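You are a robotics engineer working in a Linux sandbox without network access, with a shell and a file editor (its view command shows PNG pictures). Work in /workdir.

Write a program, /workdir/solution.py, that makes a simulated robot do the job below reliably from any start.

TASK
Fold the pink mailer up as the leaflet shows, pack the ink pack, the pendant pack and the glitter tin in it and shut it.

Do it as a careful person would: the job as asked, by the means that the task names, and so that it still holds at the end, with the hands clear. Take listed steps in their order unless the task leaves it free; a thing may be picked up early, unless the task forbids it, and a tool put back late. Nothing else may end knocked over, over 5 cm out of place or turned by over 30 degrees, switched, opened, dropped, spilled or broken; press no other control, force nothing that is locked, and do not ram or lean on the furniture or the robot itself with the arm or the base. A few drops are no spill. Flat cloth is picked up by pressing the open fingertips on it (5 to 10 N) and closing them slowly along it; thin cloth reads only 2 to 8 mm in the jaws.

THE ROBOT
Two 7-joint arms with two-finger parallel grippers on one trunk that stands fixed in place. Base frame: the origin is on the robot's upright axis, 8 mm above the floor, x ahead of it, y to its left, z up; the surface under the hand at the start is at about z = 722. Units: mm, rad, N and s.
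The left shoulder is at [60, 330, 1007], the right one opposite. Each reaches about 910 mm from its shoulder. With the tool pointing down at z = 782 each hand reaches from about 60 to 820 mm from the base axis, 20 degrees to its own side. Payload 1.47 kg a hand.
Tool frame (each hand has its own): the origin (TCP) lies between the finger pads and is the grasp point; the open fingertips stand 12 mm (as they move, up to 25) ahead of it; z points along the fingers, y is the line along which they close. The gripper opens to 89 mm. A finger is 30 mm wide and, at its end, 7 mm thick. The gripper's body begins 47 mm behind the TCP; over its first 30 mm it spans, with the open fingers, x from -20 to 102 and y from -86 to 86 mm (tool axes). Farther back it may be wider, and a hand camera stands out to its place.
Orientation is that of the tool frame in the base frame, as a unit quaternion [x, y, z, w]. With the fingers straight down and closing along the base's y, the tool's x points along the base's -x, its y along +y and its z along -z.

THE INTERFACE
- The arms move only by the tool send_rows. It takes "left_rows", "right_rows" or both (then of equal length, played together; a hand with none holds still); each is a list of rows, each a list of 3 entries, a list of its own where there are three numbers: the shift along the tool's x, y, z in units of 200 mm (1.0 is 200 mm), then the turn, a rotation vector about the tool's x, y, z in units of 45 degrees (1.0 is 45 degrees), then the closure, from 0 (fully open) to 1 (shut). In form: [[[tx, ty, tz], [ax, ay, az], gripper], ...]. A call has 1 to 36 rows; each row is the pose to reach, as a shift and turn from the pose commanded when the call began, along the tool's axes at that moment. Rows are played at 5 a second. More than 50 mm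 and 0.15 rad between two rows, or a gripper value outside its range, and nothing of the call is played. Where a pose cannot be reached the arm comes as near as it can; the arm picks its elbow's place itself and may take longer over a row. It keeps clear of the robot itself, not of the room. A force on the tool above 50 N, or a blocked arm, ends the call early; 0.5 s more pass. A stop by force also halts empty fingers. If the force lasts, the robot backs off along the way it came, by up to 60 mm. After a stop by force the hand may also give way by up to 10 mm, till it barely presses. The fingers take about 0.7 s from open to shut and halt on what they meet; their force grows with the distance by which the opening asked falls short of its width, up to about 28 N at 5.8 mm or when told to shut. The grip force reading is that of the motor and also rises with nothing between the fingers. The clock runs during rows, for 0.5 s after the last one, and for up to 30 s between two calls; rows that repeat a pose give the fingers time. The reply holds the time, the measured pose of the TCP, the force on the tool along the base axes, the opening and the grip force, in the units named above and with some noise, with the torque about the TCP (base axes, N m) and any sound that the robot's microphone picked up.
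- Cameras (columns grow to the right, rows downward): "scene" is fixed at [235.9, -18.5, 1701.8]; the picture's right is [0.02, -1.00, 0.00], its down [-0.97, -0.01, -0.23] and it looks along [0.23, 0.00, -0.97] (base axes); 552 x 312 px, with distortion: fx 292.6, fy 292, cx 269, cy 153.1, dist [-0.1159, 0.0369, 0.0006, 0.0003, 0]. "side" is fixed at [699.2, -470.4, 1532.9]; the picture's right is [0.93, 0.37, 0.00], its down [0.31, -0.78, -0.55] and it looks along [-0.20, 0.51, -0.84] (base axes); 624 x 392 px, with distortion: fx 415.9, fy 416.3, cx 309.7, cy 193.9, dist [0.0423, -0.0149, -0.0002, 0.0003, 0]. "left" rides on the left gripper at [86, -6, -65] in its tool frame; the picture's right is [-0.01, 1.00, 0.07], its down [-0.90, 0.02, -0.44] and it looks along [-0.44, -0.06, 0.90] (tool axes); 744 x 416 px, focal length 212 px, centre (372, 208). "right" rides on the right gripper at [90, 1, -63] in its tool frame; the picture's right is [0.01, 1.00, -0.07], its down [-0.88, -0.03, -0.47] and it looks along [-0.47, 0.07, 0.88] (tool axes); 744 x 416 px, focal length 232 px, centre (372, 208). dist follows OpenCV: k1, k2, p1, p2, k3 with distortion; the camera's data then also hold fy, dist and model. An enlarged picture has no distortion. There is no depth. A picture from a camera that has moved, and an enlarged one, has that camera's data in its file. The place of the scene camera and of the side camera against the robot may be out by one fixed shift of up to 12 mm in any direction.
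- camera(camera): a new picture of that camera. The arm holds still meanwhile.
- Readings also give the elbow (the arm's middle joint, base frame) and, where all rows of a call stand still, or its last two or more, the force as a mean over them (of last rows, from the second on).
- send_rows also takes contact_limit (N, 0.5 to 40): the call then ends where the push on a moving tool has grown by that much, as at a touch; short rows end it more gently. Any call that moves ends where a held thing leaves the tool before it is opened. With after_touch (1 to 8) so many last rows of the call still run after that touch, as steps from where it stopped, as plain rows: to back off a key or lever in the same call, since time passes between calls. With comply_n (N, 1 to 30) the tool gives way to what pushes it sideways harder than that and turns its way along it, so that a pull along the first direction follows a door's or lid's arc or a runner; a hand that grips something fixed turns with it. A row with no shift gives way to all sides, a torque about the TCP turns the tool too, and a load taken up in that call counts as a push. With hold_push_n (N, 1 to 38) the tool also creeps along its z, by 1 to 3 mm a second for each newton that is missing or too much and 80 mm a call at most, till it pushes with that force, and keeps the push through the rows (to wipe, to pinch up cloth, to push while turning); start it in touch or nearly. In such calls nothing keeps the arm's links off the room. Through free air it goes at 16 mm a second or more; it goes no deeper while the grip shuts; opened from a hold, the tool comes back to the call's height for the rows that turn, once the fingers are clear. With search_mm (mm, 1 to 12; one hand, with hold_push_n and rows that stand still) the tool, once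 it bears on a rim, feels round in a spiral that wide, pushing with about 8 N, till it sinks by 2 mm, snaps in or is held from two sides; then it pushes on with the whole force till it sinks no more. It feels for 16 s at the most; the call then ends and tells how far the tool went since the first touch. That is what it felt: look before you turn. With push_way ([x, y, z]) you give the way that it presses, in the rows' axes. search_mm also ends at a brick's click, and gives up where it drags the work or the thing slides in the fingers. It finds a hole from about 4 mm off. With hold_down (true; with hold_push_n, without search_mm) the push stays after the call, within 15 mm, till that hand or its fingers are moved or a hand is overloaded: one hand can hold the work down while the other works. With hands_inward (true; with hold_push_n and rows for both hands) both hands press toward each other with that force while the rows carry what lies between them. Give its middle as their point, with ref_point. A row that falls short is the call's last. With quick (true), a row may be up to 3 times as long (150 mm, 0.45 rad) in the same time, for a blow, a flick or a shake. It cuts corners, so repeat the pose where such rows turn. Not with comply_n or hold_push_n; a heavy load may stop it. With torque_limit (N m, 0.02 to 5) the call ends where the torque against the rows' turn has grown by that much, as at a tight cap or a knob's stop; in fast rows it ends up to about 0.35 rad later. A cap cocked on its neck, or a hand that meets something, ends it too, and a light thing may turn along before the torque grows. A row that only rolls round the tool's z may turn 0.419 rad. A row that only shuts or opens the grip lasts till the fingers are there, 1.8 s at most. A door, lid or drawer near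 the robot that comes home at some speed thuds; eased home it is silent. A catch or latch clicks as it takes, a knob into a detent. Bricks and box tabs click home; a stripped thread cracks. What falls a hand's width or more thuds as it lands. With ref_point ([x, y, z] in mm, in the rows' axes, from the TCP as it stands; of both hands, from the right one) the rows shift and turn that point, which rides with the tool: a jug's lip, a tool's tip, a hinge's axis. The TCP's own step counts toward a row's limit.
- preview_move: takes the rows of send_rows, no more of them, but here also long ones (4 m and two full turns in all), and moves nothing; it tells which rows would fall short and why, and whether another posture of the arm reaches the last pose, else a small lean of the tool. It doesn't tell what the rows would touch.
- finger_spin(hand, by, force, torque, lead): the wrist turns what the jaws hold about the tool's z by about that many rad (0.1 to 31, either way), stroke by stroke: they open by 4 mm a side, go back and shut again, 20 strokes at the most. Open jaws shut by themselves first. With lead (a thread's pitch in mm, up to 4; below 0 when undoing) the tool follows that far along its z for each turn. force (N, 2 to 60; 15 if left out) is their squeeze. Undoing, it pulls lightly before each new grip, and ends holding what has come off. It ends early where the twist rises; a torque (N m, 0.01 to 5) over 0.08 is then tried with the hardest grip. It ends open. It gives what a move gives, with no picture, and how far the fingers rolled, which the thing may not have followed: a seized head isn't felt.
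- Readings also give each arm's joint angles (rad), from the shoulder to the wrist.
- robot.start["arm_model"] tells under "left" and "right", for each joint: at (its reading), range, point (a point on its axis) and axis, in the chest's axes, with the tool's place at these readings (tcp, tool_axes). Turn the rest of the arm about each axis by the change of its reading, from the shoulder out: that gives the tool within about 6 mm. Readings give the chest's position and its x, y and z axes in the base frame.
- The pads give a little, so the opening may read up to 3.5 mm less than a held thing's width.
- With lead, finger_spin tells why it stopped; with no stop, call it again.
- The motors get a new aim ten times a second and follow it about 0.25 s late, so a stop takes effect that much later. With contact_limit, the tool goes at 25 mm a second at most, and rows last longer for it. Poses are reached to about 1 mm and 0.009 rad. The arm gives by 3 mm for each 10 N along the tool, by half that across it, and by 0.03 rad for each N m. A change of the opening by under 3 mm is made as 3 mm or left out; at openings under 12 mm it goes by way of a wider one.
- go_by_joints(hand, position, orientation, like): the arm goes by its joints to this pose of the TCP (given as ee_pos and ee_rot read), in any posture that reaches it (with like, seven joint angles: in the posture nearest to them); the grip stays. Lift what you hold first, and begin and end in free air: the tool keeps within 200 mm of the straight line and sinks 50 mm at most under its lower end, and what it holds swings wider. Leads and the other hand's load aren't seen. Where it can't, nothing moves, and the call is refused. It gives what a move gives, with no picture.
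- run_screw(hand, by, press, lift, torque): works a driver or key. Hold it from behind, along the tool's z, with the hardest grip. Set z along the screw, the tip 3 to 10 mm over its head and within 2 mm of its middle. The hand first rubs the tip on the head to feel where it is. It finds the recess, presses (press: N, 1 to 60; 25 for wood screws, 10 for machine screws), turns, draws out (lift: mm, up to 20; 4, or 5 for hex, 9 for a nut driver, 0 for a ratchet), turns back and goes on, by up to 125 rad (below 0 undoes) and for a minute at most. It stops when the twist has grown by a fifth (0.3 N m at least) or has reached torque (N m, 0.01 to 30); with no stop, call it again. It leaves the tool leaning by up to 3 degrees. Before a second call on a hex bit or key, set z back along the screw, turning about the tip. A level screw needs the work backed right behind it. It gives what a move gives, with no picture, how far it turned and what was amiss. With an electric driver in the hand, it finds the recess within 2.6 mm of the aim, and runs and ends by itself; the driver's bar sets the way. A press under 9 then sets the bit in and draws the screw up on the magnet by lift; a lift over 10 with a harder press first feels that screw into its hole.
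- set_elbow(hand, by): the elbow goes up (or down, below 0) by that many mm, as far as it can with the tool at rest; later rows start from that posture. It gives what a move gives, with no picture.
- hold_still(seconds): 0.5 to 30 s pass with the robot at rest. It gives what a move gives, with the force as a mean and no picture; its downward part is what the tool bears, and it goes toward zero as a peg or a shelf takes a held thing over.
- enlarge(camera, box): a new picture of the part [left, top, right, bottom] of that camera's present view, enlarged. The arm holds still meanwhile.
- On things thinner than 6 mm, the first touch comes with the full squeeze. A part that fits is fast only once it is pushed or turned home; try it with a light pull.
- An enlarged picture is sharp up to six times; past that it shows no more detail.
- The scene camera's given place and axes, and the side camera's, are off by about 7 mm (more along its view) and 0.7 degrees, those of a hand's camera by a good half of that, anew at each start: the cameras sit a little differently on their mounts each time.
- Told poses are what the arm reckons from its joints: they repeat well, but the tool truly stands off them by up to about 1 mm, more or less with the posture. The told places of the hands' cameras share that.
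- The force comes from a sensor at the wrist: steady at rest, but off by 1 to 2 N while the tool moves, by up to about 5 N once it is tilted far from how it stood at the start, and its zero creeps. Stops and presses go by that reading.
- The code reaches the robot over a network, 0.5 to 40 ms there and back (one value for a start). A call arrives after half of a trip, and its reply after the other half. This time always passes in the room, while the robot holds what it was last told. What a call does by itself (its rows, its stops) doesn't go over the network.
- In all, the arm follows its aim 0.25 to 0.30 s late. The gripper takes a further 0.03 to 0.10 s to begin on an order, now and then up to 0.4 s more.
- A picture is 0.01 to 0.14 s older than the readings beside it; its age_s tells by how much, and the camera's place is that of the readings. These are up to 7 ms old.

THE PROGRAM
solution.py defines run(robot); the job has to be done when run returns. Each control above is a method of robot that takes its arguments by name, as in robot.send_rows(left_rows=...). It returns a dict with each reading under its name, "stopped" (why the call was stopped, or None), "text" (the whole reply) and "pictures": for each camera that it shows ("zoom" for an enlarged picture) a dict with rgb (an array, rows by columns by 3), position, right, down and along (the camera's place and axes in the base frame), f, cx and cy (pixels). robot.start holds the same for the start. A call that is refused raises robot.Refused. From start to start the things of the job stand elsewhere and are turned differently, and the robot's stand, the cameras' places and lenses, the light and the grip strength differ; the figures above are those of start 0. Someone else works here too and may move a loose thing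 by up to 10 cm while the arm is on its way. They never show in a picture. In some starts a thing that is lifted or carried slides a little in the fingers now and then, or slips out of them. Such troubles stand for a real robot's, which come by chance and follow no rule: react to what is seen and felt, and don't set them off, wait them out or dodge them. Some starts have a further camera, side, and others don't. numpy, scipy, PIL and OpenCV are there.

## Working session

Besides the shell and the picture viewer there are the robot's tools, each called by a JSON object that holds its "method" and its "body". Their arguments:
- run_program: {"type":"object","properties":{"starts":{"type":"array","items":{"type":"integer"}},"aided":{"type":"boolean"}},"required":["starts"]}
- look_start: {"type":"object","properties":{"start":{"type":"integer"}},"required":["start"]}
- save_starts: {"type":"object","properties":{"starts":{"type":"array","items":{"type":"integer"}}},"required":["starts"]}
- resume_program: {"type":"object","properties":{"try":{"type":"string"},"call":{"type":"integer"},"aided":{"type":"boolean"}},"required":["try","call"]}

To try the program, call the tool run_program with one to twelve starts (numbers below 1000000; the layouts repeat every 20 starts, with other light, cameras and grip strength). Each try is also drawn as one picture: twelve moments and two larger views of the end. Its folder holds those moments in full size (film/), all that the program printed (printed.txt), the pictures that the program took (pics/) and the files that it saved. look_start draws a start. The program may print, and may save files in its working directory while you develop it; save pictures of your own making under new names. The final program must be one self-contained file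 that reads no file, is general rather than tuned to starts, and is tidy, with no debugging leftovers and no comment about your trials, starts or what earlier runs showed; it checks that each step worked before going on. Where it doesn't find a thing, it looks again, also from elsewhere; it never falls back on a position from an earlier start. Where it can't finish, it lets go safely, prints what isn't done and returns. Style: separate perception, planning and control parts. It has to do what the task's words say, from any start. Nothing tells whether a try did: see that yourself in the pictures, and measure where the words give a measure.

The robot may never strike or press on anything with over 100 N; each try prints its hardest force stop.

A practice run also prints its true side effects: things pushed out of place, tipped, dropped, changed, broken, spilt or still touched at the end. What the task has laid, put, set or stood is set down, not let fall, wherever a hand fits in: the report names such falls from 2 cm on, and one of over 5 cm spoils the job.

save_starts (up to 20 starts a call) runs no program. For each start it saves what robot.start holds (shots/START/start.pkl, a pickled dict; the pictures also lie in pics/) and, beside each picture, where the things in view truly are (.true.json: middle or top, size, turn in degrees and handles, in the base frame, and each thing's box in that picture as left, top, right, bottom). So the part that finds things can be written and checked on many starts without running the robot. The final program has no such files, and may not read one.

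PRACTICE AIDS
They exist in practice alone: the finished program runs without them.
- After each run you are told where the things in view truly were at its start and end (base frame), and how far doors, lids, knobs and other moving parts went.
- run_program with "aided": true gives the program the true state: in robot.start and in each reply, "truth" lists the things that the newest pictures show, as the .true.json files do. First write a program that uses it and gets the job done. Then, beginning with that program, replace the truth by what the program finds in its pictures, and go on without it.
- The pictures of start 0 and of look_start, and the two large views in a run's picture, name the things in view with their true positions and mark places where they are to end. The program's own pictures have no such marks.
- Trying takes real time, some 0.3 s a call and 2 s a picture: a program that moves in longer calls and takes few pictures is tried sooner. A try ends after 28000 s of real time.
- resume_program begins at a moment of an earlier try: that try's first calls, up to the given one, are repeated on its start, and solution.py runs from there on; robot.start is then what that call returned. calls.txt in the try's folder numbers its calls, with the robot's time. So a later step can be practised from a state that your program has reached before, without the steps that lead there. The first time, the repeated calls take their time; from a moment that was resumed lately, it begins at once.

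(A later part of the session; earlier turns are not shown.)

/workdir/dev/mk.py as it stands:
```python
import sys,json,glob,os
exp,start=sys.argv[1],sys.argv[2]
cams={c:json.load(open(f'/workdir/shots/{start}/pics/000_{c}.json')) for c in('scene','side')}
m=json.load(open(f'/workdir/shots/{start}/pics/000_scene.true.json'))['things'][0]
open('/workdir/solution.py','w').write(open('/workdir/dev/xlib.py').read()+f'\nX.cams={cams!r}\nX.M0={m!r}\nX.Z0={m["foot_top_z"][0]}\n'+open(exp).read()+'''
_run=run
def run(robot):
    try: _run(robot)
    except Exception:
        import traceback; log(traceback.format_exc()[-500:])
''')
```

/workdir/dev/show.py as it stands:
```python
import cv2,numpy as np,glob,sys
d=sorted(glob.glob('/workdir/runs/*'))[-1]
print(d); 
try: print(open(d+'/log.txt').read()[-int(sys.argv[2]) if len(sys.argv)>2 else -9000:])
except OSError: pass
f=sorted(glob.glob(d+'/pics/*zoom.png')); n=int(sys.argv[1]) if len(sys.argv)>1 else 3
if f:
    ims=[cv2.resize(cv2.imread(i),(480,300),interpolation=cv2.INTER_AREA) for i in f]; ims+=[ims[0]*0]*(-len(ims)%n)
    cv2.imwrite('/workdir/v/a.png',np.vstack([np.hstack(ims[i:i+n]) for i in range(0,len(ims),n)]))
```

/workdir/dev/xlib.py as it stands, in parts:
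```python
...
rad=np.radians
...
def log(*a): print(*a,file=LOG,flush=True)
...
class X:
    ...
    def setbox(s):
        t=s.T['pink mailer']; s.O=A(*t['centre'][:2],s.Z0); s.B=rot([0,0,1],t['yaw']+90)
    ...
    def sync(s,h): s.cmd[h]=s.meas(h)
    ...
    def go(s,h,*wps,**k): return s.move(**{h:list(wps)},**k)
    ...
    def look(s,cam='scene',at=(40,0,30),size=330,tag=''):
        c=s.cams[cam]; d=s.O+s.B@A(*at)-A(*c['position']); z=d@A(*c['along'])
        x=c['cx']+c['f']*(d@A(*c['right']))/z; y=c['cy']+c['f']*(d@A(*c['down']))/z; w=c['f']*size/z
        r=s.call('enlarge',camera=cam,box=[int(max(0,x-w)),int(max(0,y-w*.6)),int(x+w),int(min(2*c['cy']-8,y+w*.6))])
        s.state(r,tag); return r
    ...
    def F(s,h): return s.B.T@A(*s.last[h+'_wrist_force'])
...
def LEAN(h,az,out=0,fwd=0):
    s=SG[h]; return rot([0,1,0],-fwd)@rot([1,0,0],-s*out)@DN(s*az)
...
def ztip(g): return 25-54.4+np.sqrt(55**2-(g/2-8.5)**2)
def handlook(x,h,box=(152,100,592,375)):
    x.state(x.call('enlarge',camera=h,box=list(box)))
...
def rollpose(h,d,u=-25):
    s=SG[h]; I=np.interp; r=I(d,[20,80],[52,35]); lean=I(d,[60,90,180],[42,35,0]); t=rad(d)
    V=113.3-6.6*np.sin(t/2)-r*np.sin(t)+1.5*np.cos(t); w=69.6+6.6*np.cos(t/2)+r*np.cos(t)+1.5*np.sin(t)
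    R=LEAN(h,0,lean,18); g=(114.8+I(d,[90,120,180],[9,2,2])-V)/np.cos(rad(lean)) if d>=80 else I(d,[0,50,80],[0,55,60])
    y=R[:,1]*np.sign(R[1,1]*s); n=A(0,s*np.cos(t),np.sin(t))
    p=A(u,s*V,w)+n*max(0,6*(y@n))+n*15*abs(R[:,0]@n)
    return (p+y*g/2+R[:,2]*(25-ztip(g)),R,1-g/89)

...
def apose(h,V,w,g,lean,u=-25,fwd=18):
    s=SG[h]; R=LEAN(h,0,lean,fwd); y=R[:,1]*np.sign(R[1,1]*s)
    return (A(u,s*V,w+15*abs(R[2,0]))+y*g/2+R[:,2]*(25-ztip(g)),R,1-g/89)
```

{"method": "resume_program", "body": {"try": "024_start1", "call": 206, "aided": true}}

```text
start 1: the program ran to its end; ended at 377 s after 28 calls; force stops 0; side effects: gift mailer left front ear is still touched; gift mailer right side is still touched; gift mailer lid is still touched; gift mailer left back ear is still touched; gift mailer right inner is still touched; picture: runs/025_start1/film.png
truly, at the start (base frame, mm): pink mailer middle [401.0, -6.0, 729.0], turned -96.0 degrees; ink pack middle [584.0, -274.0, 737.0], turned 99.0 degrees; pink mailer inside top [405.0, -6.0, 731.0], turned -96.0 degrees; pendant pack middle [732.0, 191.0, 736.0], turned 12.0 degrees; glitter tin middle [573.0, 238.0, 736.0], turned -98.0 degrees; pink mailer right back ear middle [489.0, -159.0, 729.0], turned to 0.0 degrees (shut 90.0, open 0.0); pink mailer right outer wall middle [385.0, -153.0, 729.0], turned to 0.0 degrees (shut 90.0, open 0.0); pink mailer right wall top middle [381.0, -190.0, 729.0], turned to 0.0 degrees (shut 90.0, open 0.0); pink mailer right inner wall middle [377.0, -226.0, 729.0], turned to 0.0 degrees (shut 90.0, open 0.0); pink mailer left wall top middle [420.0, 178.0, 729.0], turned to 0.0 degrees (shut 90.0, open 0.0); pink mailer left outer wall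 middle [417.0, 141.0, 729.0], turned to 0.0 degrees (shut 90.0, open 0.0); pink mailer left inner wall middle [424.0, 214.0, 729.0], turned to 0.0 degrees (shut 90.0, open 0.0); pink mailer left back ear middle [520.0, 124.0, 729.0], turned to 0.0 degrees (shut 90.0, open 0.0); pink mailer back wall middle [506.0, -17.0, 729.0], turned to -0.0 degrees (shut 90.0, open 0.0); pink mailer right front ear middle [282.0, -136.0, 729.0], turned to -0.0 degrees (shut 90.0, open 0.0); pink mailer right lid wing middle [597.0, -156.0, 729.0], turned to 0.0 degrees (shut 90.0, open 0.0)
truly, at the end (base frame, mm): pink mailer middle [400.0, 2.0, 730.0], turned -95.0 degrees; ink pack middle [584.0, -274.0, 737.0], turned 99.0 degrees; pink mailer inside top [404.0, 1.0, 731.0], turned -95.0 degrees; pendant pack middle [732.0, 191.0, 736.0], turned 12.0 degrees; glitter tin middle [573.0, 238.0, 736.0], turned -98.0 degrees; pink mailer right wall top middle [389.0, -120.0, 798.0], turned to 66.8 degrees (shut 90.0, open 0.0); pink mailer right inner wall middle [392.0, -86.0, 810.0], turned to 16.7 degrees (shut 90.0, open 0.0); pink mailer left back ear middle [450.0, 106.0, 763.0], turned to 92.4 degrees (shut 90.0, open 0.0); pink mailer left front ear middle [372.0, 115.0, 761.0], turned to 89.8 degrees (shut 90.0, open 0.0); pink mailer right front ear middle [352.0, -105.0, 761.0], turned to 89.3 degrees (shut 90.0, open 0.0); pink mailer right outer wall middle [389.0, -117.0, 763.0], turned to 79.8 degrees (shut 90.0, open 0.0); pink mailer left outer wall middle [414.0, 148.0, 730.0], turned to 0.1 degrees (shut 90.0, open 0.0); pink mailer right back ear middle [429.0, -112.0, 763.0], turned to 88.8 degrees (shut 90.0, open 0.0); pink mailer left wall top middle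 [417.0, 186.0, 730.0], turned to 0.2 degrees (shut 90.0, open 0.0); pink mailer left lid wing middle [491.0, 121.0, 869.0], turned to -0.6 degrees (shut 90.0, open 0.0); pink mailer right lid wing middle [467.0, -133.0, 869.0], turned to 0.5 degrees (shut 90.0, open 0.0)
truly, parts that move: pink mailer right back ear turns from 90 (shut) to 0 (open) degrees: 0 at the start, 0 to 96.3 on the way, 88.8 at the end; pink mailer right outer wall turns from 90 (shut) to 0 (open) degrees: 0 at the start, 0 to 90.3 on the way, 79.8 at the end; pink mailer right wall top turns from 90 (shut) to 0 (open) degrees: 0 at the start, 0 to 95.9 on the way, 66.8 at the end; pink mailer right inner wall turns from 90 (shut) to 0 (open) degrees: 0 at the start, 0 to 30.4 on the way, 16.7 at the end; pink mailer left wall top turns from 90 (shut) to 0 (open) degrees: 0 at the start, 0 to 0.2 on the way, 0.2 at the end; pink mailer left outer wall turns from 90 (shut) to 0 (open) degrees: 0 at the start, 0 to 0.6 on the way, 0.1 at the end; pink mailer left inner wall turns from 90 (shut) to 0 (open) degrees: 0 at the start, 0 to 0.1 on the way, 0.1 at the end; pink mailer left back ear turns from 90 (shut) to 0 (open) degrees: 0 at the start, 0 to 93 on the way, 92.4 at the end
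```

```bash
cd /workdir && python3 dev/show.py 5
```

```text
/workdir/runs/025_start1
#1 LOOK  [402.0, -7.0, 729.0] -94.0 0 LBE=87 LFE=89 LLW=-1 LOW=1 RBE=90 RFE=90 RIW=14 ROW=90 RWT=68
#2 w73 r -18.7,-122.5,58.7 F 0.4,0.8,1.3 gap 60.3 oF -4.4,-0.2,11.4  
#3 LOOK  [402.0, -7.0, 729.0] -94.0 0 LBE=87 LFE=89 LLW=-1 LOW=1 RBE=88 RFE=90 RIW=10 ROW=68 RWT=91
#4 w71 r -18.7,-122.7,55.9 F 1.6,0.9,1.4 gap 60.3 oF -4.4,-0.4,11.4  
#5 LOOK  [402.0, -7.0, 729.0] -94.0 0 LBE=87 LFE=89 LLW=-1 LOW=1 RBE=88 RFE=90 RIW=10 ROW=68 RWT=95
#6 w69 r -18.8,-122.7,55.0 F 1.5,0.3,3.1 gap 60.8 oF -4.1,-0.5,11.2  
#7 LOOK  [402.0, -7.0, 729.0] -94.0 0 LBE=87 LFE=89 LLW=-1 LOW=1 RBE=88 RFE=90 RIW=10 ROW=67 RWT=96
#8 w67 r -18.4,-123.0,54.5 e 0.4,-0.6,2.2 F 0.4,-1.6,8.4 gap 61.1 oF -4.7,0.1,11.1  
#9 LOOK  [402.0, -7.0, 729.0] -94.0 0 LBE=87 LFE=89 LLW=-1 LOW=1 RBE=88 RFE=90 RIW=10 ROW=67 RWT=96
#10 out r -16.5,-100.2,52.8 e 2.4,-4.1,1.8 F 0.9,-9.6,12.7 gap 67.1 oF -0.3,2.5,11.1  
#11 LOOK  [403.0, -4.0, 729.0] -94.0 0 LBE=89 LFE=89 LLW=-1 RBE=92 RFE=90 RIW=13 ROW=68 RWT=93
#12 d120 r -19.9,-98.5,50.0 e 2.1,-4.3,-1.0 F 4.5,-6.9,3.4 gap 65.3 oF -1.5,1.9,11.6  
#13 LOOK  [401.0, -2.0, 729.0] -95.0 0 LBE=91 LFE=90 LLW=-1 RBE=93 RFE=90 RIW=15 ROW=69 RWT=92
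#14 d150 r -21.7,-102.5,39.9 e 2.4,-2.0,-0.4 F 1.4,-1.7,7.1 gap 34.8 oF -2.2,-0.4,11.4  
#15 LOOK  [400.0, 1.0, 729.0] -95.0 0 FW=92 LBE=93 LFE=91 LLW=-1 RBE=89 RFE=90 RIW=5 ROW=82 RWT=87
#16 d180 r -23.2,-109.9,38.4 e 2.0,1.1,3.3 F 0.7,0.4,11.9 gap 33.5 oF -2.0,-0.1,10.3  
#17 LOOK  [400.0, 1.0, 729.0] -95.0 0 BW=88 LBE=93 LFE=90 LLW=-1 RBE=89 RFE=89 RIW=18 ROW=80 RWT=88
#18 pinch r -23.2,-109.8,38.4 e 2.0,0.2,3.3 F 1.0,-0.7,12.0 gap 33.5 oF -1.7,0.1,9.7  
#19 LOOK  [400.0, 1.0, 729.0] -95.0 0 BW=88 LBE=93 LFE=90 LLW=-1 RBE=89 RFE=89 RIW=18 ROW=80 RWT=88
#21 LOOK  [400.0, 1.0, 729.0] -95.0 0 BW=88 LBE=93 LFE=90 LLW=-1 RBE=89 RFE=89 RIW=17 ROW=80 RWT=89
#22 deep18 r -17.3,-107.3,36.0 e 2.9,2.7,11.1 F -5.3,-8.4,46.1 gap 31.7 oF 0.4,-1.2,7.1  
#23 LOOK  [400.0, 1.0, 729.0] -95.0 0 BW=88 LBE=93 LFE=90 LLW=-1 RBE=93 RFE=90 RIW=30 ROW=82 RWT=82
#24 pinch r -16.9,-105.6,35.9 e 3.4,4.4,11.0 F -4.2,-2.7,42.2 gap 31.7 oF -0.4,-0.7,7.1  
#25 LOOK  [400.0, 2.0, 729.0] -95.0 0 FW=91 LBE=92 LFE=90 LLW=-1 RBE=96 RFE=89 RIW=26 ROW=83 RWT=86
#26  r -17.4,-104.7,38.3 F -0.4,-0.0,3.9 gap 32.0 oF -2.0,-0.0,8.6 stopped in row 2 (right hand): the held thing left the tool; the commanded pose is now the measured one 
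#28 LOOK  [400.0, 2.0, 730.0] -95.0 0 LBE=92 LFE=90 LLW=-1 RBE=89 RFE=89 RIW=17 ROW=80 RWT=67
```

```bash
cd /workdir
cat > dev/e16.py <<'E'
def run(robot):
    x=X(robot)
    def LK(t): x.look('scene',(0,0,40),60,t)
    LK(''); x.setbox()
    h='right'; x.g['left']=1-66/89
    x.go('left',([-2,112,66-(25-ztip(66))],LEAN('left',90),1-66/89),step=2,tag='relax'); LK('')
    for a0,a1 in((70,90),(100,120),(130,150),(160,180)):
        x.go(h,*[rollpose(h,a) for a in range(a0,a1+1,10)],step=3,astep=.03,tag=f'd{a1}'); handlook(x,h)
    LK('')
    p,R,g=rollpose(h,180); p[1]=-110
    x.go(h,(p,R,1),(p,R,1),(p,R,1),tag='pinch'); handlook(x,h)
    x.go(h,(p,R,.75),(p,R,.75),(p,R,.75),tag='open'); handlook(x,h)
E
python3 dev/mk.py dev/e16.py 1
```

```text
(no output)
```

{"method": "resume_program", "body": {"try": "024_start1", "call": 204, "aided": true}}

```text
start 1: the program ran to its end; ended at 356 s after 17 calls; force stops 0; side effects: gift mailer left front ear is still touched; gift mailer left back ear is still touched; gift mailer right side is still touched; gift mailer right inner is still touched; picture: runs/026_start1/film.png
truly, at the start (base frame, mm): pink mailer middle [401.0, -6.0, 729.0], turned -96.0 degrees; ink pack middle [584.0, -274.0, 737.0], turned 99.0 degrees; pink mailer inside top [405.0, -6.0, 731.0], turned -96.0 degrees; pendant pack middle [732.0, 191.0, 736.0], turned 12.0 degrees; glitter tin middle [573.0, 238.0, 736.0], turned -98.0 degrees; pink mailer right back ear middle [489.0, -159.0, 729.0], turned to 0.0 degrees (shut 90.0, open 0.0); pink mailer right outer wall middle [385.0, -153.0, 729.0], turned to 0.0 degrees (shut 90.0, open 0.0); pink mailer right wall top middle [381.0, -190.0, 729.0], turned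 to 0.0 degrees (shut 90.0, open 0.0); pink mailer right inner wall middle [377.0, -226.0, 729.0], turned to 0.0 degrees (shut 90.0, open 0.0); pink mailer left wall top middle [420.0, 178.0, 729.0], turned to 0.0 degrees (shut 90.0, open 0.0); pink mailer left outer wall middle [417.0, 141.0, 729.0], turned to 0.0 degrees (shut 90.0, open 0.0); pink mailer left inner wall middle [424.0, 214.0, 729.0], turned to 0.0 degrees (shut 90.0, open 0.0); pink mailer left back ear middle [520.0, 124.0, 729.0], turned to 0.0 degrees (shut 90.0, open 0.0); pink mailer back wall middle [506.0, -17.0, 729.0], turned to -0.0 degrees (shut 90.0, open 0.0); pink mailer right front ear middle [282.0, -136.0, 729.0], turned to -0.0 degrees (shut 90.0, open 0.0); pink mailer right lid wing middle [597.0, -156.0, 729.0], turned to 0.0 degrees (shut 90.0, open 0.0)
truly, at the end (base frame, mm): pink mailer middle [401.0, -10.0, 730.0], turned -94.0 degrees; ink pack middle [584.0, -274.0, 737.0], turned 99.0 degrees; pink mailer inside top [405.0, -11.0, 731.0], turned -94.0 degrees; pendant pack middle [732.0, 191.0, 736.0], turned 12.0 degrees; glitter tin middle [573.0, 238.0, 736.0], turned -98.0 degrees; pink mailer right front ear middle [352.0, -117.0, 764.0], turned to 89.5 degrees (shut 90.0, open 0.0); pink mailer right wall top middle [393.0, -121.0, 797.0], turned to 97.8 degrees (shut 90.0, open 0.0); pink mailer right inner wall middle [394.0, -106.0, 765.0], turned to 62.6 degrees (shut 90.0, open 0.0); pink mailer right outer wall middle [393.0, -124.0, 764.0], turned to 89.1 degrees (shut 90.0, open 0.0); pink mailer left front ear middle [368.0, 107.0, 764.0], turned to 82.2 degrees (shut 90.0, open 0.0); pink mailer left back ear middle [451.0, 101.0, 764.0], turned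 to 81.1 degrees (shut 90.0, open 0.0); pink mailer right back ear middle [434.0, -123.0, 764.0], turned to 89.5 degrees (shut 90.0, open 0.0); pink mailer left outer wall middle [412.0, 137.0, 730.0], turned to 0.4 degrees (shut 90.0, open 0.0); pink mailer left lid wing middle [491.0, 111.0, 869.0], turned to -0.6 degrees (shut 90.0, open 0.0); pink mailer left wall top middle [414.0, 174.0, 730.0], turned to 0.2 degrees (shut 90.0, open 0.0); pink mailer front wall middle [328.0, -5.0, 763.0], turned to 86.5 degrees (shut 90.0, open 0.0)
truly, parts that move: pink mailer right back ear turns from 90 (shut) to 0 (open) degrees: 0 at the start, 0 to 90 on the way, 89.5 at the end; pink mailer right outer wall turns from 90 (shut) to 0 (open) degrees: 0 at the start, 0 to 90.3 on the way, 89.1 at the end; pink mailer right wall top turns from 90 (shut) to 0 (open) degrees: 0 at the start, 0 to 98.6 on the way, 97.8 at the end; pink mailer right inner wall turns from 90 (shut) to 0 (open) degrees: 0 at the start, 0 to 62.6 on the way, 62.6 at the end; pink mailer left wall top turns from 90 (shut) to 0 (open) degrees: 0 at the start, 0 to 0.2 on the way, 0.2 at the end; pink mailer left outer wall turns from 90 (shut) to 0 (open) degrees: 0 at the start, 0 to 0.6 on the way, 0.4 at the end; pink mailer left inner wall turns from 90 (shut) to 0 (open) degrees: 0 at the start, 0 to 0.1 on the way, 0.1 at the end; pink mailer left back ear turns from 90 (shut) to 0 (open) degrees: 0 at the start, 0 to 87.3 on the way, 81.1 at the end
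```

```bash
cd /workdir && python3 dev/show.py 5
```

```text
/workdir/runs/026_start1
#1 LOOK  [402.0, -7.0, 729.0] -94.0 0 LBE=87 LFE=89 LLW=-1 LOW=1 RBE=90 RFE=90 RIW=13 ROW=90 RWT=42
#2 relax l -2.0,113.8,58.3 F -0.3,0.1,2.6 gap 66.3 stopped in row 5 (left hand): the held thing left the tool; the commanded pose is now the measured one 
#3 relax l -2.3,111.3,60.5 F -0.3,0.6,2.8 gap 66.0 oF 2.1,0.2,1.2  
#4 LOOK  [402.0, -7.0, 729.0] -94.0 0 LBE=85 LFE=86 LLW=-1 RBE=90 RFE=90 RIW=12 ROW=90 RWT=42
#5 d90 r -18.5,-96.9,61.7 F 1.6,1.6,2.7 gap 60.8 oF -0.9,0.5,3.1  
#6 LOOK  [402.0, -7.0, 729.0] -94.0 0 LBE=85 LFE=86 LLW=-1 RBE=90 RFE=90 RIW=15 ROW=90 RWT=67
#7 d120 r -21.7,-94.6,52.3 e 0.3,-0.4,1.3 F 1.8,0.7,2.7 gap 44.5 oF -0.8,-0.3,2.8  
#8 LOOK  [402.0, -7.0, 729.0] -94.0 0 FW=86 LBE=85 LFE=86 LLW=-1 RBE=90 RFE=90 RIW=20 ROW=90 RWT=91
#9 d150 r -23.7,-100.6,40.8 F 2.5,1.3,1.7 gap 29.1 oF -1.0,-0.1,2.9  
#10 LOOK  [401.0, -8.0, 729.0] -94.0 0 FW=86 LBE=84 LFE=86 LLW=-1 RBE=90 RFE=90 RIW=47 ROW=90 RWT=99
#11 d180 r -24.7,-107.4,38.5 e 0.5,3.6,3.4 F 0.1,5.8,9.2 gap 21.3 oF -0.3,-0.4,3.1  
#12 LOOK  [401.0, -10.0, 729.0] -94.0 0 FW=86 LBE=82 LFE=82 LLW=-1 RBE=90 RFE=90 RIW=62 ROW=90 RWT=99
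#13 LOOK  [401.0, -10.0, 729.0] -94.0 0 FW=86 LBE=82 LFE=82 LLW=-1 RBE=90 RFE=90 RIW=62 ROW=90 RWT=99
#14 pinch r -24.6,-107.6,38.5 e 0.6,2.4,3.4 F 0.4,2.8,10.9 gap 21.3 oF -0.6,-0.1,4.0  
#15 LOOK  [401.0, -10.0, 729.0] -94.0 0 FW=86 LBE=81 LFE=82 LLW=-1 RBE=90 RFE=90 RIW=62 ROW=90 RWT=99
#16 open r -24.5,-107.9,38.8 e 0.7,2.1,3.7 F -0.1,0.8,-0.3 gap 21.6 oF -0.5,-0.1,3.9  
#17 LOOK  [401.0, -10.0, 730.0] -94.0 0 FW=86 LBE=81 LFE=82 LLW=-1 RBE=90 RFE=90 RIW=63 ROW=89 RWT=98
```

```bash
cd /workdir
cat >> dev/xlib.py <<'E'
def roll2(h,d,u=-22):
    I=np.interp; t=rad(d); a=rad(min(95,max(d/2,d-14))); r=I(d,[90,150],[50,56]); lean=I(d,[40,90,130],[42,25,0])
    V=113.3-6.6*np.sin(a)-r*np.sin(t)+1.5*np.cos(t); w=69.6+6.6*np.cos(a)+r*np.cos(t)+1.5*np.sin(t)
    k=max(0,6*np.cos(t+rad(lean))); V+=k*np.cos(t); w+=k*np.sin(t)
    g=(114.8+I(d,[85,110,180],[8,1,0])-V)/np.cos(rad(lean)) if d>=70 else I(d,[0,50,70],[0,65,72])
    return apose(h,V,w,g,lean,u)
E
cat > dev/e17.py <<'E'
def run(robot):
    x=X(robot)
    def LK(t): x.look('scene',(0,0,40),200,t)
    LK(''); x.setbox()
    h='right'
    for a0,a1 in((90,120),(125,150),(155,165),(170,175)):
        x.go(h,*[roll2(h,a) for a in range(a0,a1+1,5)],step=3,astep=.03,tag=f'd{a1}'); log(x.last[h+'_grip_force']); handlook(x,h)
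    p,R,g=roll2(h,180)
    x.go(h,(p,R,1),(p,R,1),(p,R,1),tag='pinch'); handlook(x,h)
    x.go(h,(p,R,.65),(p,R,.65),(p,R,.65),tag='open'); handlook(x,h); LK('')
E
python3 dev/mk.py dev/e17.py 1
```

```text
(no output)
```

{"method": "resume_program", "body": {"try": "026_start1", "call": 210, "aided": true}}

```text
start 1: the program ran to its end; ended at 362 s after 15 calls; force stops 0; side effects: gift mailer left front ear is still touched; gift mailer left back ear is still touched; gift mailer right inner is still touched; picture: runs/027_start1/film.png
truly, at the start (base frame, mm): pink mailer middle [401.0, -6.0, 729.0], turned -96.0 degrees; ink pack middle [584.0, -274.0, 737.0], turned 99.0 degrees; pink mailer inside top [405.0, -6.0, 731.0], turned -96.0 degrees; pendant pack middle [732.0, 191.0, 736.0], turned 12.0 degrees; glitter tin middle [573.0, 238.0, 736.0], turned -98.0 degrees; pink mailer right back ear middle [489.0, -159.0, 729.0], turned to 0.0 degrees (shut 90.0, open 0.0); pink mailer right outer wall middle [385.0, -153.0, 729.0], turned to 0.0 degrees (shut 90.0, open 0.0); pink mailer right wall top middle [381.0, -190.0, 729.0], turned to 0.0 degrees (shut 90.0, open 0.0); pink mailer right inner wall middle [377.0, -226.0, 729.0], turned to 0.0 degrees (shut 90.0, open 0.0); pink mailer left wall top middle [420.0, 178.0, 729.0], turned to 0.0 degrees (shut 90.0, open 0.0); pink mailer left outer wall middle [417.0, 141.0, 729.0], turned to 0.0 degrees (shut 90.0, open 0.0); pink mailer left inner wall middle [424.0, 214.0, 729.0], turned to 0.0 degrees (shut 90.0, open 0.0); pink mailer left back ear middle [520.0, 124.0, 729.0], turned to 0.0 degrees (shut 90.0, open 0.0); pink mailer back wall middle [506.0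, -17.0, 729.0], turned to -0.0 degrees (shut 90.0, open 0.0); pink mailer right front ear middle [282.0, -136.0, 729.0], turned to -0.0 degrees (shut 90.0, open 0.0); pink mailer right lid wing middle [597.0, -156.0, 729.0], turned to 0.0 degrees (shut 90.0, open 0.0)
truly, at the end (base frame, mm): pink mailer middle [402.0, -8.0, 729.0], turned -93.0 degrees; ink pack middle [584.0, -274.0, 737.0], turned 99.0 degrees; pink mailer inside top [406.0, -9.0, 731.0], turned -93.0 degrees; pendant pack middle [732.0, 191.0, 736.0], turned 12.0 degrees; glitter tin middle [573.0, 238.0, 736.0], turned -98.0 degrees; pink mailer right front ear middle [355.0, -116.0, 764.0], turned to 89.5 degrees (shut 90.0, open 0.0); pink mailer right inner wall middle [397.0, -104.0, 768.0], turned to 79.2 degrees (shut 90.0, open 0.0); pink mailer right outer wall middle [396.0, -122.0, 764.0], turned to 88.6 degrees (shut 90.0, open 0.0); pink mailer right wall top middle [396.0, -120.0, 798.0], turned to 79.4 degrees (shut 90.0, open 0.0); pink mailer left front ear middle [367.0, 107.0, 764.0], turned to 83.9 degrees (shut 90.0, open 0.0); pink mailer left back ear middle [450.0, 103.0, 764.0], turned to 83.6 degrees (shut 90.0, open 0.0); pink mailer right back ear middle [437.0, -121.0, 764.0], turned to 89.5 degrees (shut 90.0, open 0.0); pink mailer left outer wall middle [410.0, 139.0, 730.0], turned to 0.0 degrees (shut 90.0, open 0.0); pink mailer left lid wing middle [490.0, 115.0, 869.0], turned to -0.6 degrees (shut 90.0, open 0.0); pink mailer front wall middle [328.0, -4.0, 763.0], turned to 86.2 degrees (shut 90.0, open 0.0); pink mailer left wall top middle [412.0, 176.0, 730.0], turned to 0.2 degrees (shut 90.0, open 0.0)
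truly, parts that move: pink mailer right back ear turns from 90 (shut) to 0 (open) degrees: 0 at the start, 0 to 90 on the way, 89.5 at the end; pink mailer right outer wall turns from 90 (shut) to 0 (open) degrees: 0 at the start, 0 to 90.3 on the way, 88.6 at the end; pink mailer right wall top turns from 90 (shut) to 0 (open) degrees: 0 at the start, 0 to 98.7 on the way, 79.4 at the end; pink mailer right inner wall turns from 90 (shut) to 0 (open) degrees: 0 at the start, 0 to 79.4 on the way, 79.2 at the end; pink mailer left wall top turns from 90 (shut) to 0 (open) degrees: 0 at the start, 0 to 0.2 on the way, 0.2 at the end; pink mailer left outer wall turns from 90 (shut) to 0 (open) degrees: 0 at the start, 0 to 0.6 on the way, 0 at the end; pink mailer left inner wall turns from 90 (shut) to 0 (open) degrees: 0 at the start, 0 to 0 on the way, 0 at the end; pink mailer left back ear turns from 90 (shut) to 0 (open) degrees: 0 at the start, 0 to 87.3 on the way, 83.6 at the end
```

```bash
cd /workdir && python3 dev/show.py 5
```

```text
/workdir/runs/027_start1
#1 LOOK  [402.0, -7.0, 729.0] -94.0 0 LBE=85 LFE=86 LLW=-1 RBE=90 RFE=90 RIW=15 ROW=90 RWT=67
#2 d120 r -20.2,-87.7,41.6 F 0.2,0.4,1.9 gap 55.9 oF -1.0,0.1,3.4  
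0.7
#3 LOOK  [402.0, -8.0, 729.0] -94.0 0 FW=86 LBE=84 LFE=84 LLW=-1 RBE=90 RFE=90 RIW=24 ROW=90 RWT=95
#4 d150 r -22.1,-96.9,24.4 F 1.0,0.7,-0.3 gap 38.5 stopped in row 12 (right hand): the held thing left the tool; the commanded pose is now the measured one 
#5 d150 r -22.2,-96.8,25.3 F 0.6,1.0,-0.6 gap 38.5  
1.9
#6 LOOK  [402.0, -8.0, 730.0] -94.0 0 FW=86 LBE=83 LFE=84 LLW=-1 RBE=90 RFE=90 RIW=50 ROW=90 RWT=99
#7 d165 r -21.4,-100.3,23.1 e 0.7,2.6,2.7 F -1.7,1.6,9.1 gap 26.5  
7.0
#8 LOOK  [403.0, -5.0, 729.0] -94.0 0 FW=86 LBE=84 LFE=85 LLW=-1 RBE=90 RFE=90 RIW=63 ROW=90 RWT=98
#9 d175 r -21.2,-102.2,23.4 e 1.0,5.4,4.9 F -1.1,3.8,13.2 gap 23.1  
21.6
#10 LOOK  [403.0, -6.0, 729.0] -94.0 0 FW=86 LBE=84 LFE=85 LLW=-1 RBE=90 RFE=90 RIW=74 ROW=89 RWT=90
#11 pinch r -21.0,-104.2,23.6 e 1.2,5.8,5.5 F -3.2,3.8,17.7 gap 22.4  
#12 LOOK  [403.0, -7.0, 729.0] -94.0 0 FW=86 LBE=83 LFE=83 LLW=-1 RBE=90 RFE=90 RIW=78 ROW=89 RWT=87
#13 open r -21.0,-103.9,23.7 e 1.2,6.1,5.6 F 0.5,1.7,0.2 gap 31.7  
#14 LOOK  [402.0, -8.0, 730.0] -93.0 0 FW=86 LBE=84 LFE=84 LLW=-1 RBE=90 RFE=90 RIW=79 ROW=89 RWT=79
#15 LOOK  [402.0, -8.0, 729.0] -93.0 0 FW=86 LBE=84 LFE=84 LLW=-1 RBE=90 RFE=90 RIW=79 ROW=89 RWT=79
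```

```bash
cd /workdir
cat > dev/e18.py <<'E'
def run(robot):
    x=X(robot)
    def LK(t): x.look('scene',(0,0,40),200,t)
    LK(''); x.setbox()
    h='right'
    def P(g,w=19,u=-22,fwd=18,cg=None):
        p,R,gg=apose(h,114.8-g,w,g,0,u,fwd); return (p,R,gg if cg is None else cg)
    for i in range(5):
        x.go(h,P(20,cg=1),P(14,cg=1),P(14,cg=1),P(14,cg=1),tag='pinch'); handlook(x,h)
        if x.last[h+'_finger_gap']<11: break
        x.go(h,P(30),P(36),P(36),tag='open'); x.sync(h); handlook(x,h)
    x.go(h,P(13.5),P(13.5),tag='ease'); x.sync(h); handlook(x,h)
    x.go(h,P(13.5,19,-3,27),step=4,tag='lean')
    x.go(h,P(9.8,19,-3,27),P(9.8,19,-3,27),P(9.8,19,-3,27),tag='snug'); log(x.last[h+'_grip_force']); handlook(x,h)
    for w in(15,12,10,8,6,4,2):
        x.go(h,P(9.8,w,-3,27),step=1.5,tag=f'w{w}'); handlook(x,h)
        if x.F(h)[2]>28: break
    x.go(h,P(25,w,-3,27),P(35,30,-3,27),step=4,tag='open'); handlook(x,h); LK('')
E
python3 dev/mk.py dev/e18.py 1
```

```text
(no output)
```

{"method": "resume_program", "body": {"try": "027_start1", "call": 225, "aided": true}}

```text
start 1: the program ran to its end; ended at 377 s after 25 calls; force stops 0; side effects: gift mailer left front ear is still touched; picture: runs/028_start1/film.png
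truly, at the start (base frame, mm): pink mailer middle [401.0, -6.0, 729.0], turned -96.0 degrees; ink pack middle [584.0, -274.0, 737.0], turned 99.0 degrees; pink mailer inside top [405.0, -6.0, 731.0], turned -96.0 degrees; pendant pack middle [732.0, 191.0, 736.0], turned 12.0 degrees; glitter tin middle [573.0, 238.0, 736.0], turned -98.0 degrees; pink mailer right back ear middle [489.0, -159.0, 729.0], turned to 0.0 degrees (shut 90.0, open 0.0); pink mailer right outer wall middle [385.0, -153.0, 729.0], turned to 0.0 degrees (shut 90.0, open 0.0); pink mailer right wall top middle [381.0, -190.0, 729.0], turned to 0.0 degrees (shut 90.0, open 0.0); pink mailer right inner wall middle [377.0, -226.0, 729.0], turned to 0.0 degrees (shut 90.0, open 0.0); pink mailer left wall top middle [420.0, 178.0, 729.0], turned to 0.0 degrees (shut 90.0, open 0.0); pink mailer left outer wall middle [417.0, 141.0, 729.0], turned to 0.0 degrees (shut 90.0, open 0.0); pink mailer left inner wall middle [424.0, 214.0, 729.0], turned to 0.0 degrees (shut 90.0, open 0.0); pink mailer left back ear middle [520.0, 124.0, 729.0], turned to 0.0 degrees (shut 90.0, open 0.0); pink mailer back wall middle [506.0, -17.0, 729.0], turned to -0.0 degrees (shut 90.0, open 0.0); pink mailer right front ear middle [282.0, -136.0, 729.0], turned to -0.0 degrees (shut 90.0, open 0.0); pink mailer right lid wing middle [597.0, -156.0, 729.0], turned to 0.0 degrees (shut 90.0, open 0.0)
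truly, at the end (base frame, mm): pink mailer middle [405.0, -2.0, 729.0], turned -93.0 degrees; ink pack middle [584.0, -274.0, 737.0], turned 99.0 degrees; pink mailer inside top [409.0, -2.0, 731.0], turned -93.0 degrees; pendant pack middle [732.0, 191.0, 736.0], turned 12.0 degrees; glitter tin middle [573.0, 238.0, 736.0], turned -98.0 degrees; pink mailer right wall top middle [399.0, -112.0, 797.0], turned to 92.0 degrees (shut 90.0, open 0.0); pink mailer right inner wall middle [399.0, -108.0, 764.0], turned to 87.4 degrees (shut 90.0, open 0.0); pink mailer right outer wall middle [399.0, -115.0, 764.0], turned to 89.6 degrees (shut 90.0, open 0.0); pink mailer right front ear middle [359.0, -109.0, 763.0], turned to 89.6 degrees (shut 90.0, open 0.0); pink mailer right back ear middle [439.0, -114.0, 763.0], turned to 89.6 degrees (shut 90.0, open 0.0); pink mailer left front ear middle [371.0, 115.0, 763.0], turned to 81.4 degrees (shut 90.0, open 0.0); pink mailer left back ear middle [452.0, 111.0, 763.0], turned to 81.5 degrees (shut 90.0, open 0.0); pink mailer left outer wall middle [413.0, 146.0, 730.0], turned to 0.0 degrees (shut 90.0, open 0.0); pink mailer left lid wing middle [489.0, 122.0, 869.0], turned to -0.7 degrees (shut 90.0, open 0.0); pink mailer left wall top middle [415.0, 183.0, 730.0], turned to 0.2 degrees (shut 90.0, open 0.0); pink mailer front wall middle [332.0, 2.0, 763.0], turned to 87.9 degrees (shut 90.0, open 0.0)
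truly, parts that move: pink mailer right back ear turns from 90 (shut) to 0 (open) degrees: 0 at the start, 0 to 90 on the way, 89.6 at the end; pink mailer right outer wall turns from 90 (shut) to 0 (open) degrees: 0 at the start, 0 to 90.3 on the way, 89.6 at the end; pink mailer right wall top turns from 90 (shut) to 0 (open) degrees: 0 at the start, 0 to 98.7 on the way, 92 at the end; pink mailer right inner wall turns from 90 (shut) to 0 (open) degrees: 0 at the start, 0 to 109.7 on the way, 87.4 at the end; pink mailer left wall top turns from 90 (shut) to 0 (open) degrees: 0 at the start, 0 to 0.2 on the way, 0.2 at the end; pink mailer left outer wall turns from 90 (shut) to 0 (open) degrees: 0 at the start, 0 to 0.5 on the way, 0 at the end; pink mailer left inner wall turns from 90 (shut) to 0 (open) degrees: 0 at the start, 0 to 0 on the way, 0 at the end; pink mailer left back ear turns from 90 (shut) to 0 (open) degrees: 0 at the start, 0 to 85.3 on the way, 81.5 at the end
```

```bash
cd /workdir && python3 dev/show.py 5
```

```text
/workdir/runs/028_start1
#1 LOOK  [402.0, -8.0, 729.0] -93.0 0 FW=86 LBE=84 LFE=84 LLW=-1 RBE=90 RFE=90 RIW=79 ROW=89 RWT=79
#2 pinch r -22.6,-110.8,23.1 e -0.5,-3.0,-1.1 F -1.5,1.9,13.8 gap 9.6 oF 0.2,-0.4,2.5  
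#3 LOOK  [402.0, -9.0, 729.0] -93.0 0 FW=86 LBE=83 LFE=83 LLW=-1 RBE=90 RFE=90 RIW=110 ROW=90 RWT=70
#4 ease r -23.7,-114.2,19.0 e -1.5,-6.1,-5.2 F 0.8,1.4,-0.5 gap 13.5 oF -0.8,0.2,2.8  heard: click, click
#5 LOOK  [401.0, -10.0, 729.0] -93.0 0 FW=86 LBE=82 LFE=82 LLW=-1 RBE=90 RFE=90 RIW=99 ROW=90 RWT=81
#6 lean r -3.2,-108.2,26.2 F 0.4,0.4,-0.1 gap 13.3  
#7 snug r -3.0,-110.4,26.1 F 0.6,0.9,-0.1 gap 9.6  
1.9
#8 LOOK  [404.0, -8.0, 730.0] -93.0 0 FW=88 LBE=82 LFE=82 LLW=-1 RBE=90 RFE=90 RIW=99 ROW=90 RWT=82
#9 w15 r -2.8,-110.3,22.2 F 0.3,0.4,1.7 gap 9.6  
#10 LOOK  [404.0, -8.0, 729.0] -93.0 0 FW=88 LBE=82 LFE=82 LLW=-1 RBE=90 RFE=90 RIW=98 ROW=90 RWT=82
#11 w12 r -2.8,-110.2,19.4 F 0.5,0.5,1.9 gap 9.6  
#12 LOOK  [404.0, -8.0, 729.0] -93.0 0 FW=88 LBE=82 LFE=82 LLW=-1 RBE=90 RFE=90 RIW=98 ROW=90 RWT=82
#13 w10 r -3.0,-110.4,17.4 F 0.6,0.8,1.3 gap 9.6  
#14 LOOK  [404.0, -8.0, 729.0] -93.0 0 FW=88 LBE=82 LFE=82 LLW=-1 RBE=90 RFE=90 RIW=98 ROW=90 RWT=82
#15 w8 r -3.1,-110.4,15.9 F 0.2,-0.1,5.5 gap 9.6  
#16 LOOK  [404.0, -8.0, 729.0] -93.0 0 FW=88 LBE=82 LFE=82 LLW=-1 RBE=90 RFE=90 RIW=98 ROW=90 RWT=82
#17 w6 r -3.3,-110.3,15.3 e -0.0,-0.4,2.1 F -2.1,-0.7,12.8 gap 9.6  
#18 LOOK  [404.0, -8.0, 729.0] -93.0 0 FW=88 LBE=82 LFE=82 LLW=-1 RBE=90 RFE=90 RIW=97 ROW=90 RWT=83
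#19 w4 r -3.3,-110.1,14.8 e -0.1,-0.2,3.5 F -5.3,-1.7,18.2 gap 9.6  
#20 LOOK  [404.0, -8.0, 729.0] -93.0 0 FW=88 LBE=82 LFE=82 LLW=-1 RBE=90 RFE=90 RIW=93 ROW=90 RWT=87
#21 w2 r -3.3,-110.0,14.1 e -0.1,-0.1,4.9 F -7.4,-2.9,27.7 gap 9.9  
#22 LOOK  [404.0, -8.0, 730.0] -93.0 0 FW=88 LBE=82 LFE=82 LLW=-1 RBE=90 RFE=90 RIW=88 ROW=90 RWT=92
#23 open r -3.1,-96.7,36.6 F 0.8,0.7,-0.3 gap 35.1  
#24 LOOK  [405.0, -2.0, 729.0] -93.0 0 FW=88 LBE=82 LFE=81 LLW=-1 RBE=90 RFE=90 RIW=87 ROW=90 RWT=92
#25 LOOK  [405.0, -2.0, 729.0] -93.0 0 FW=88 LBE=82 LFE=81 LLW=-1 RBE=90 RFE=90 RIW=87 ROW=90 RWT=92
```

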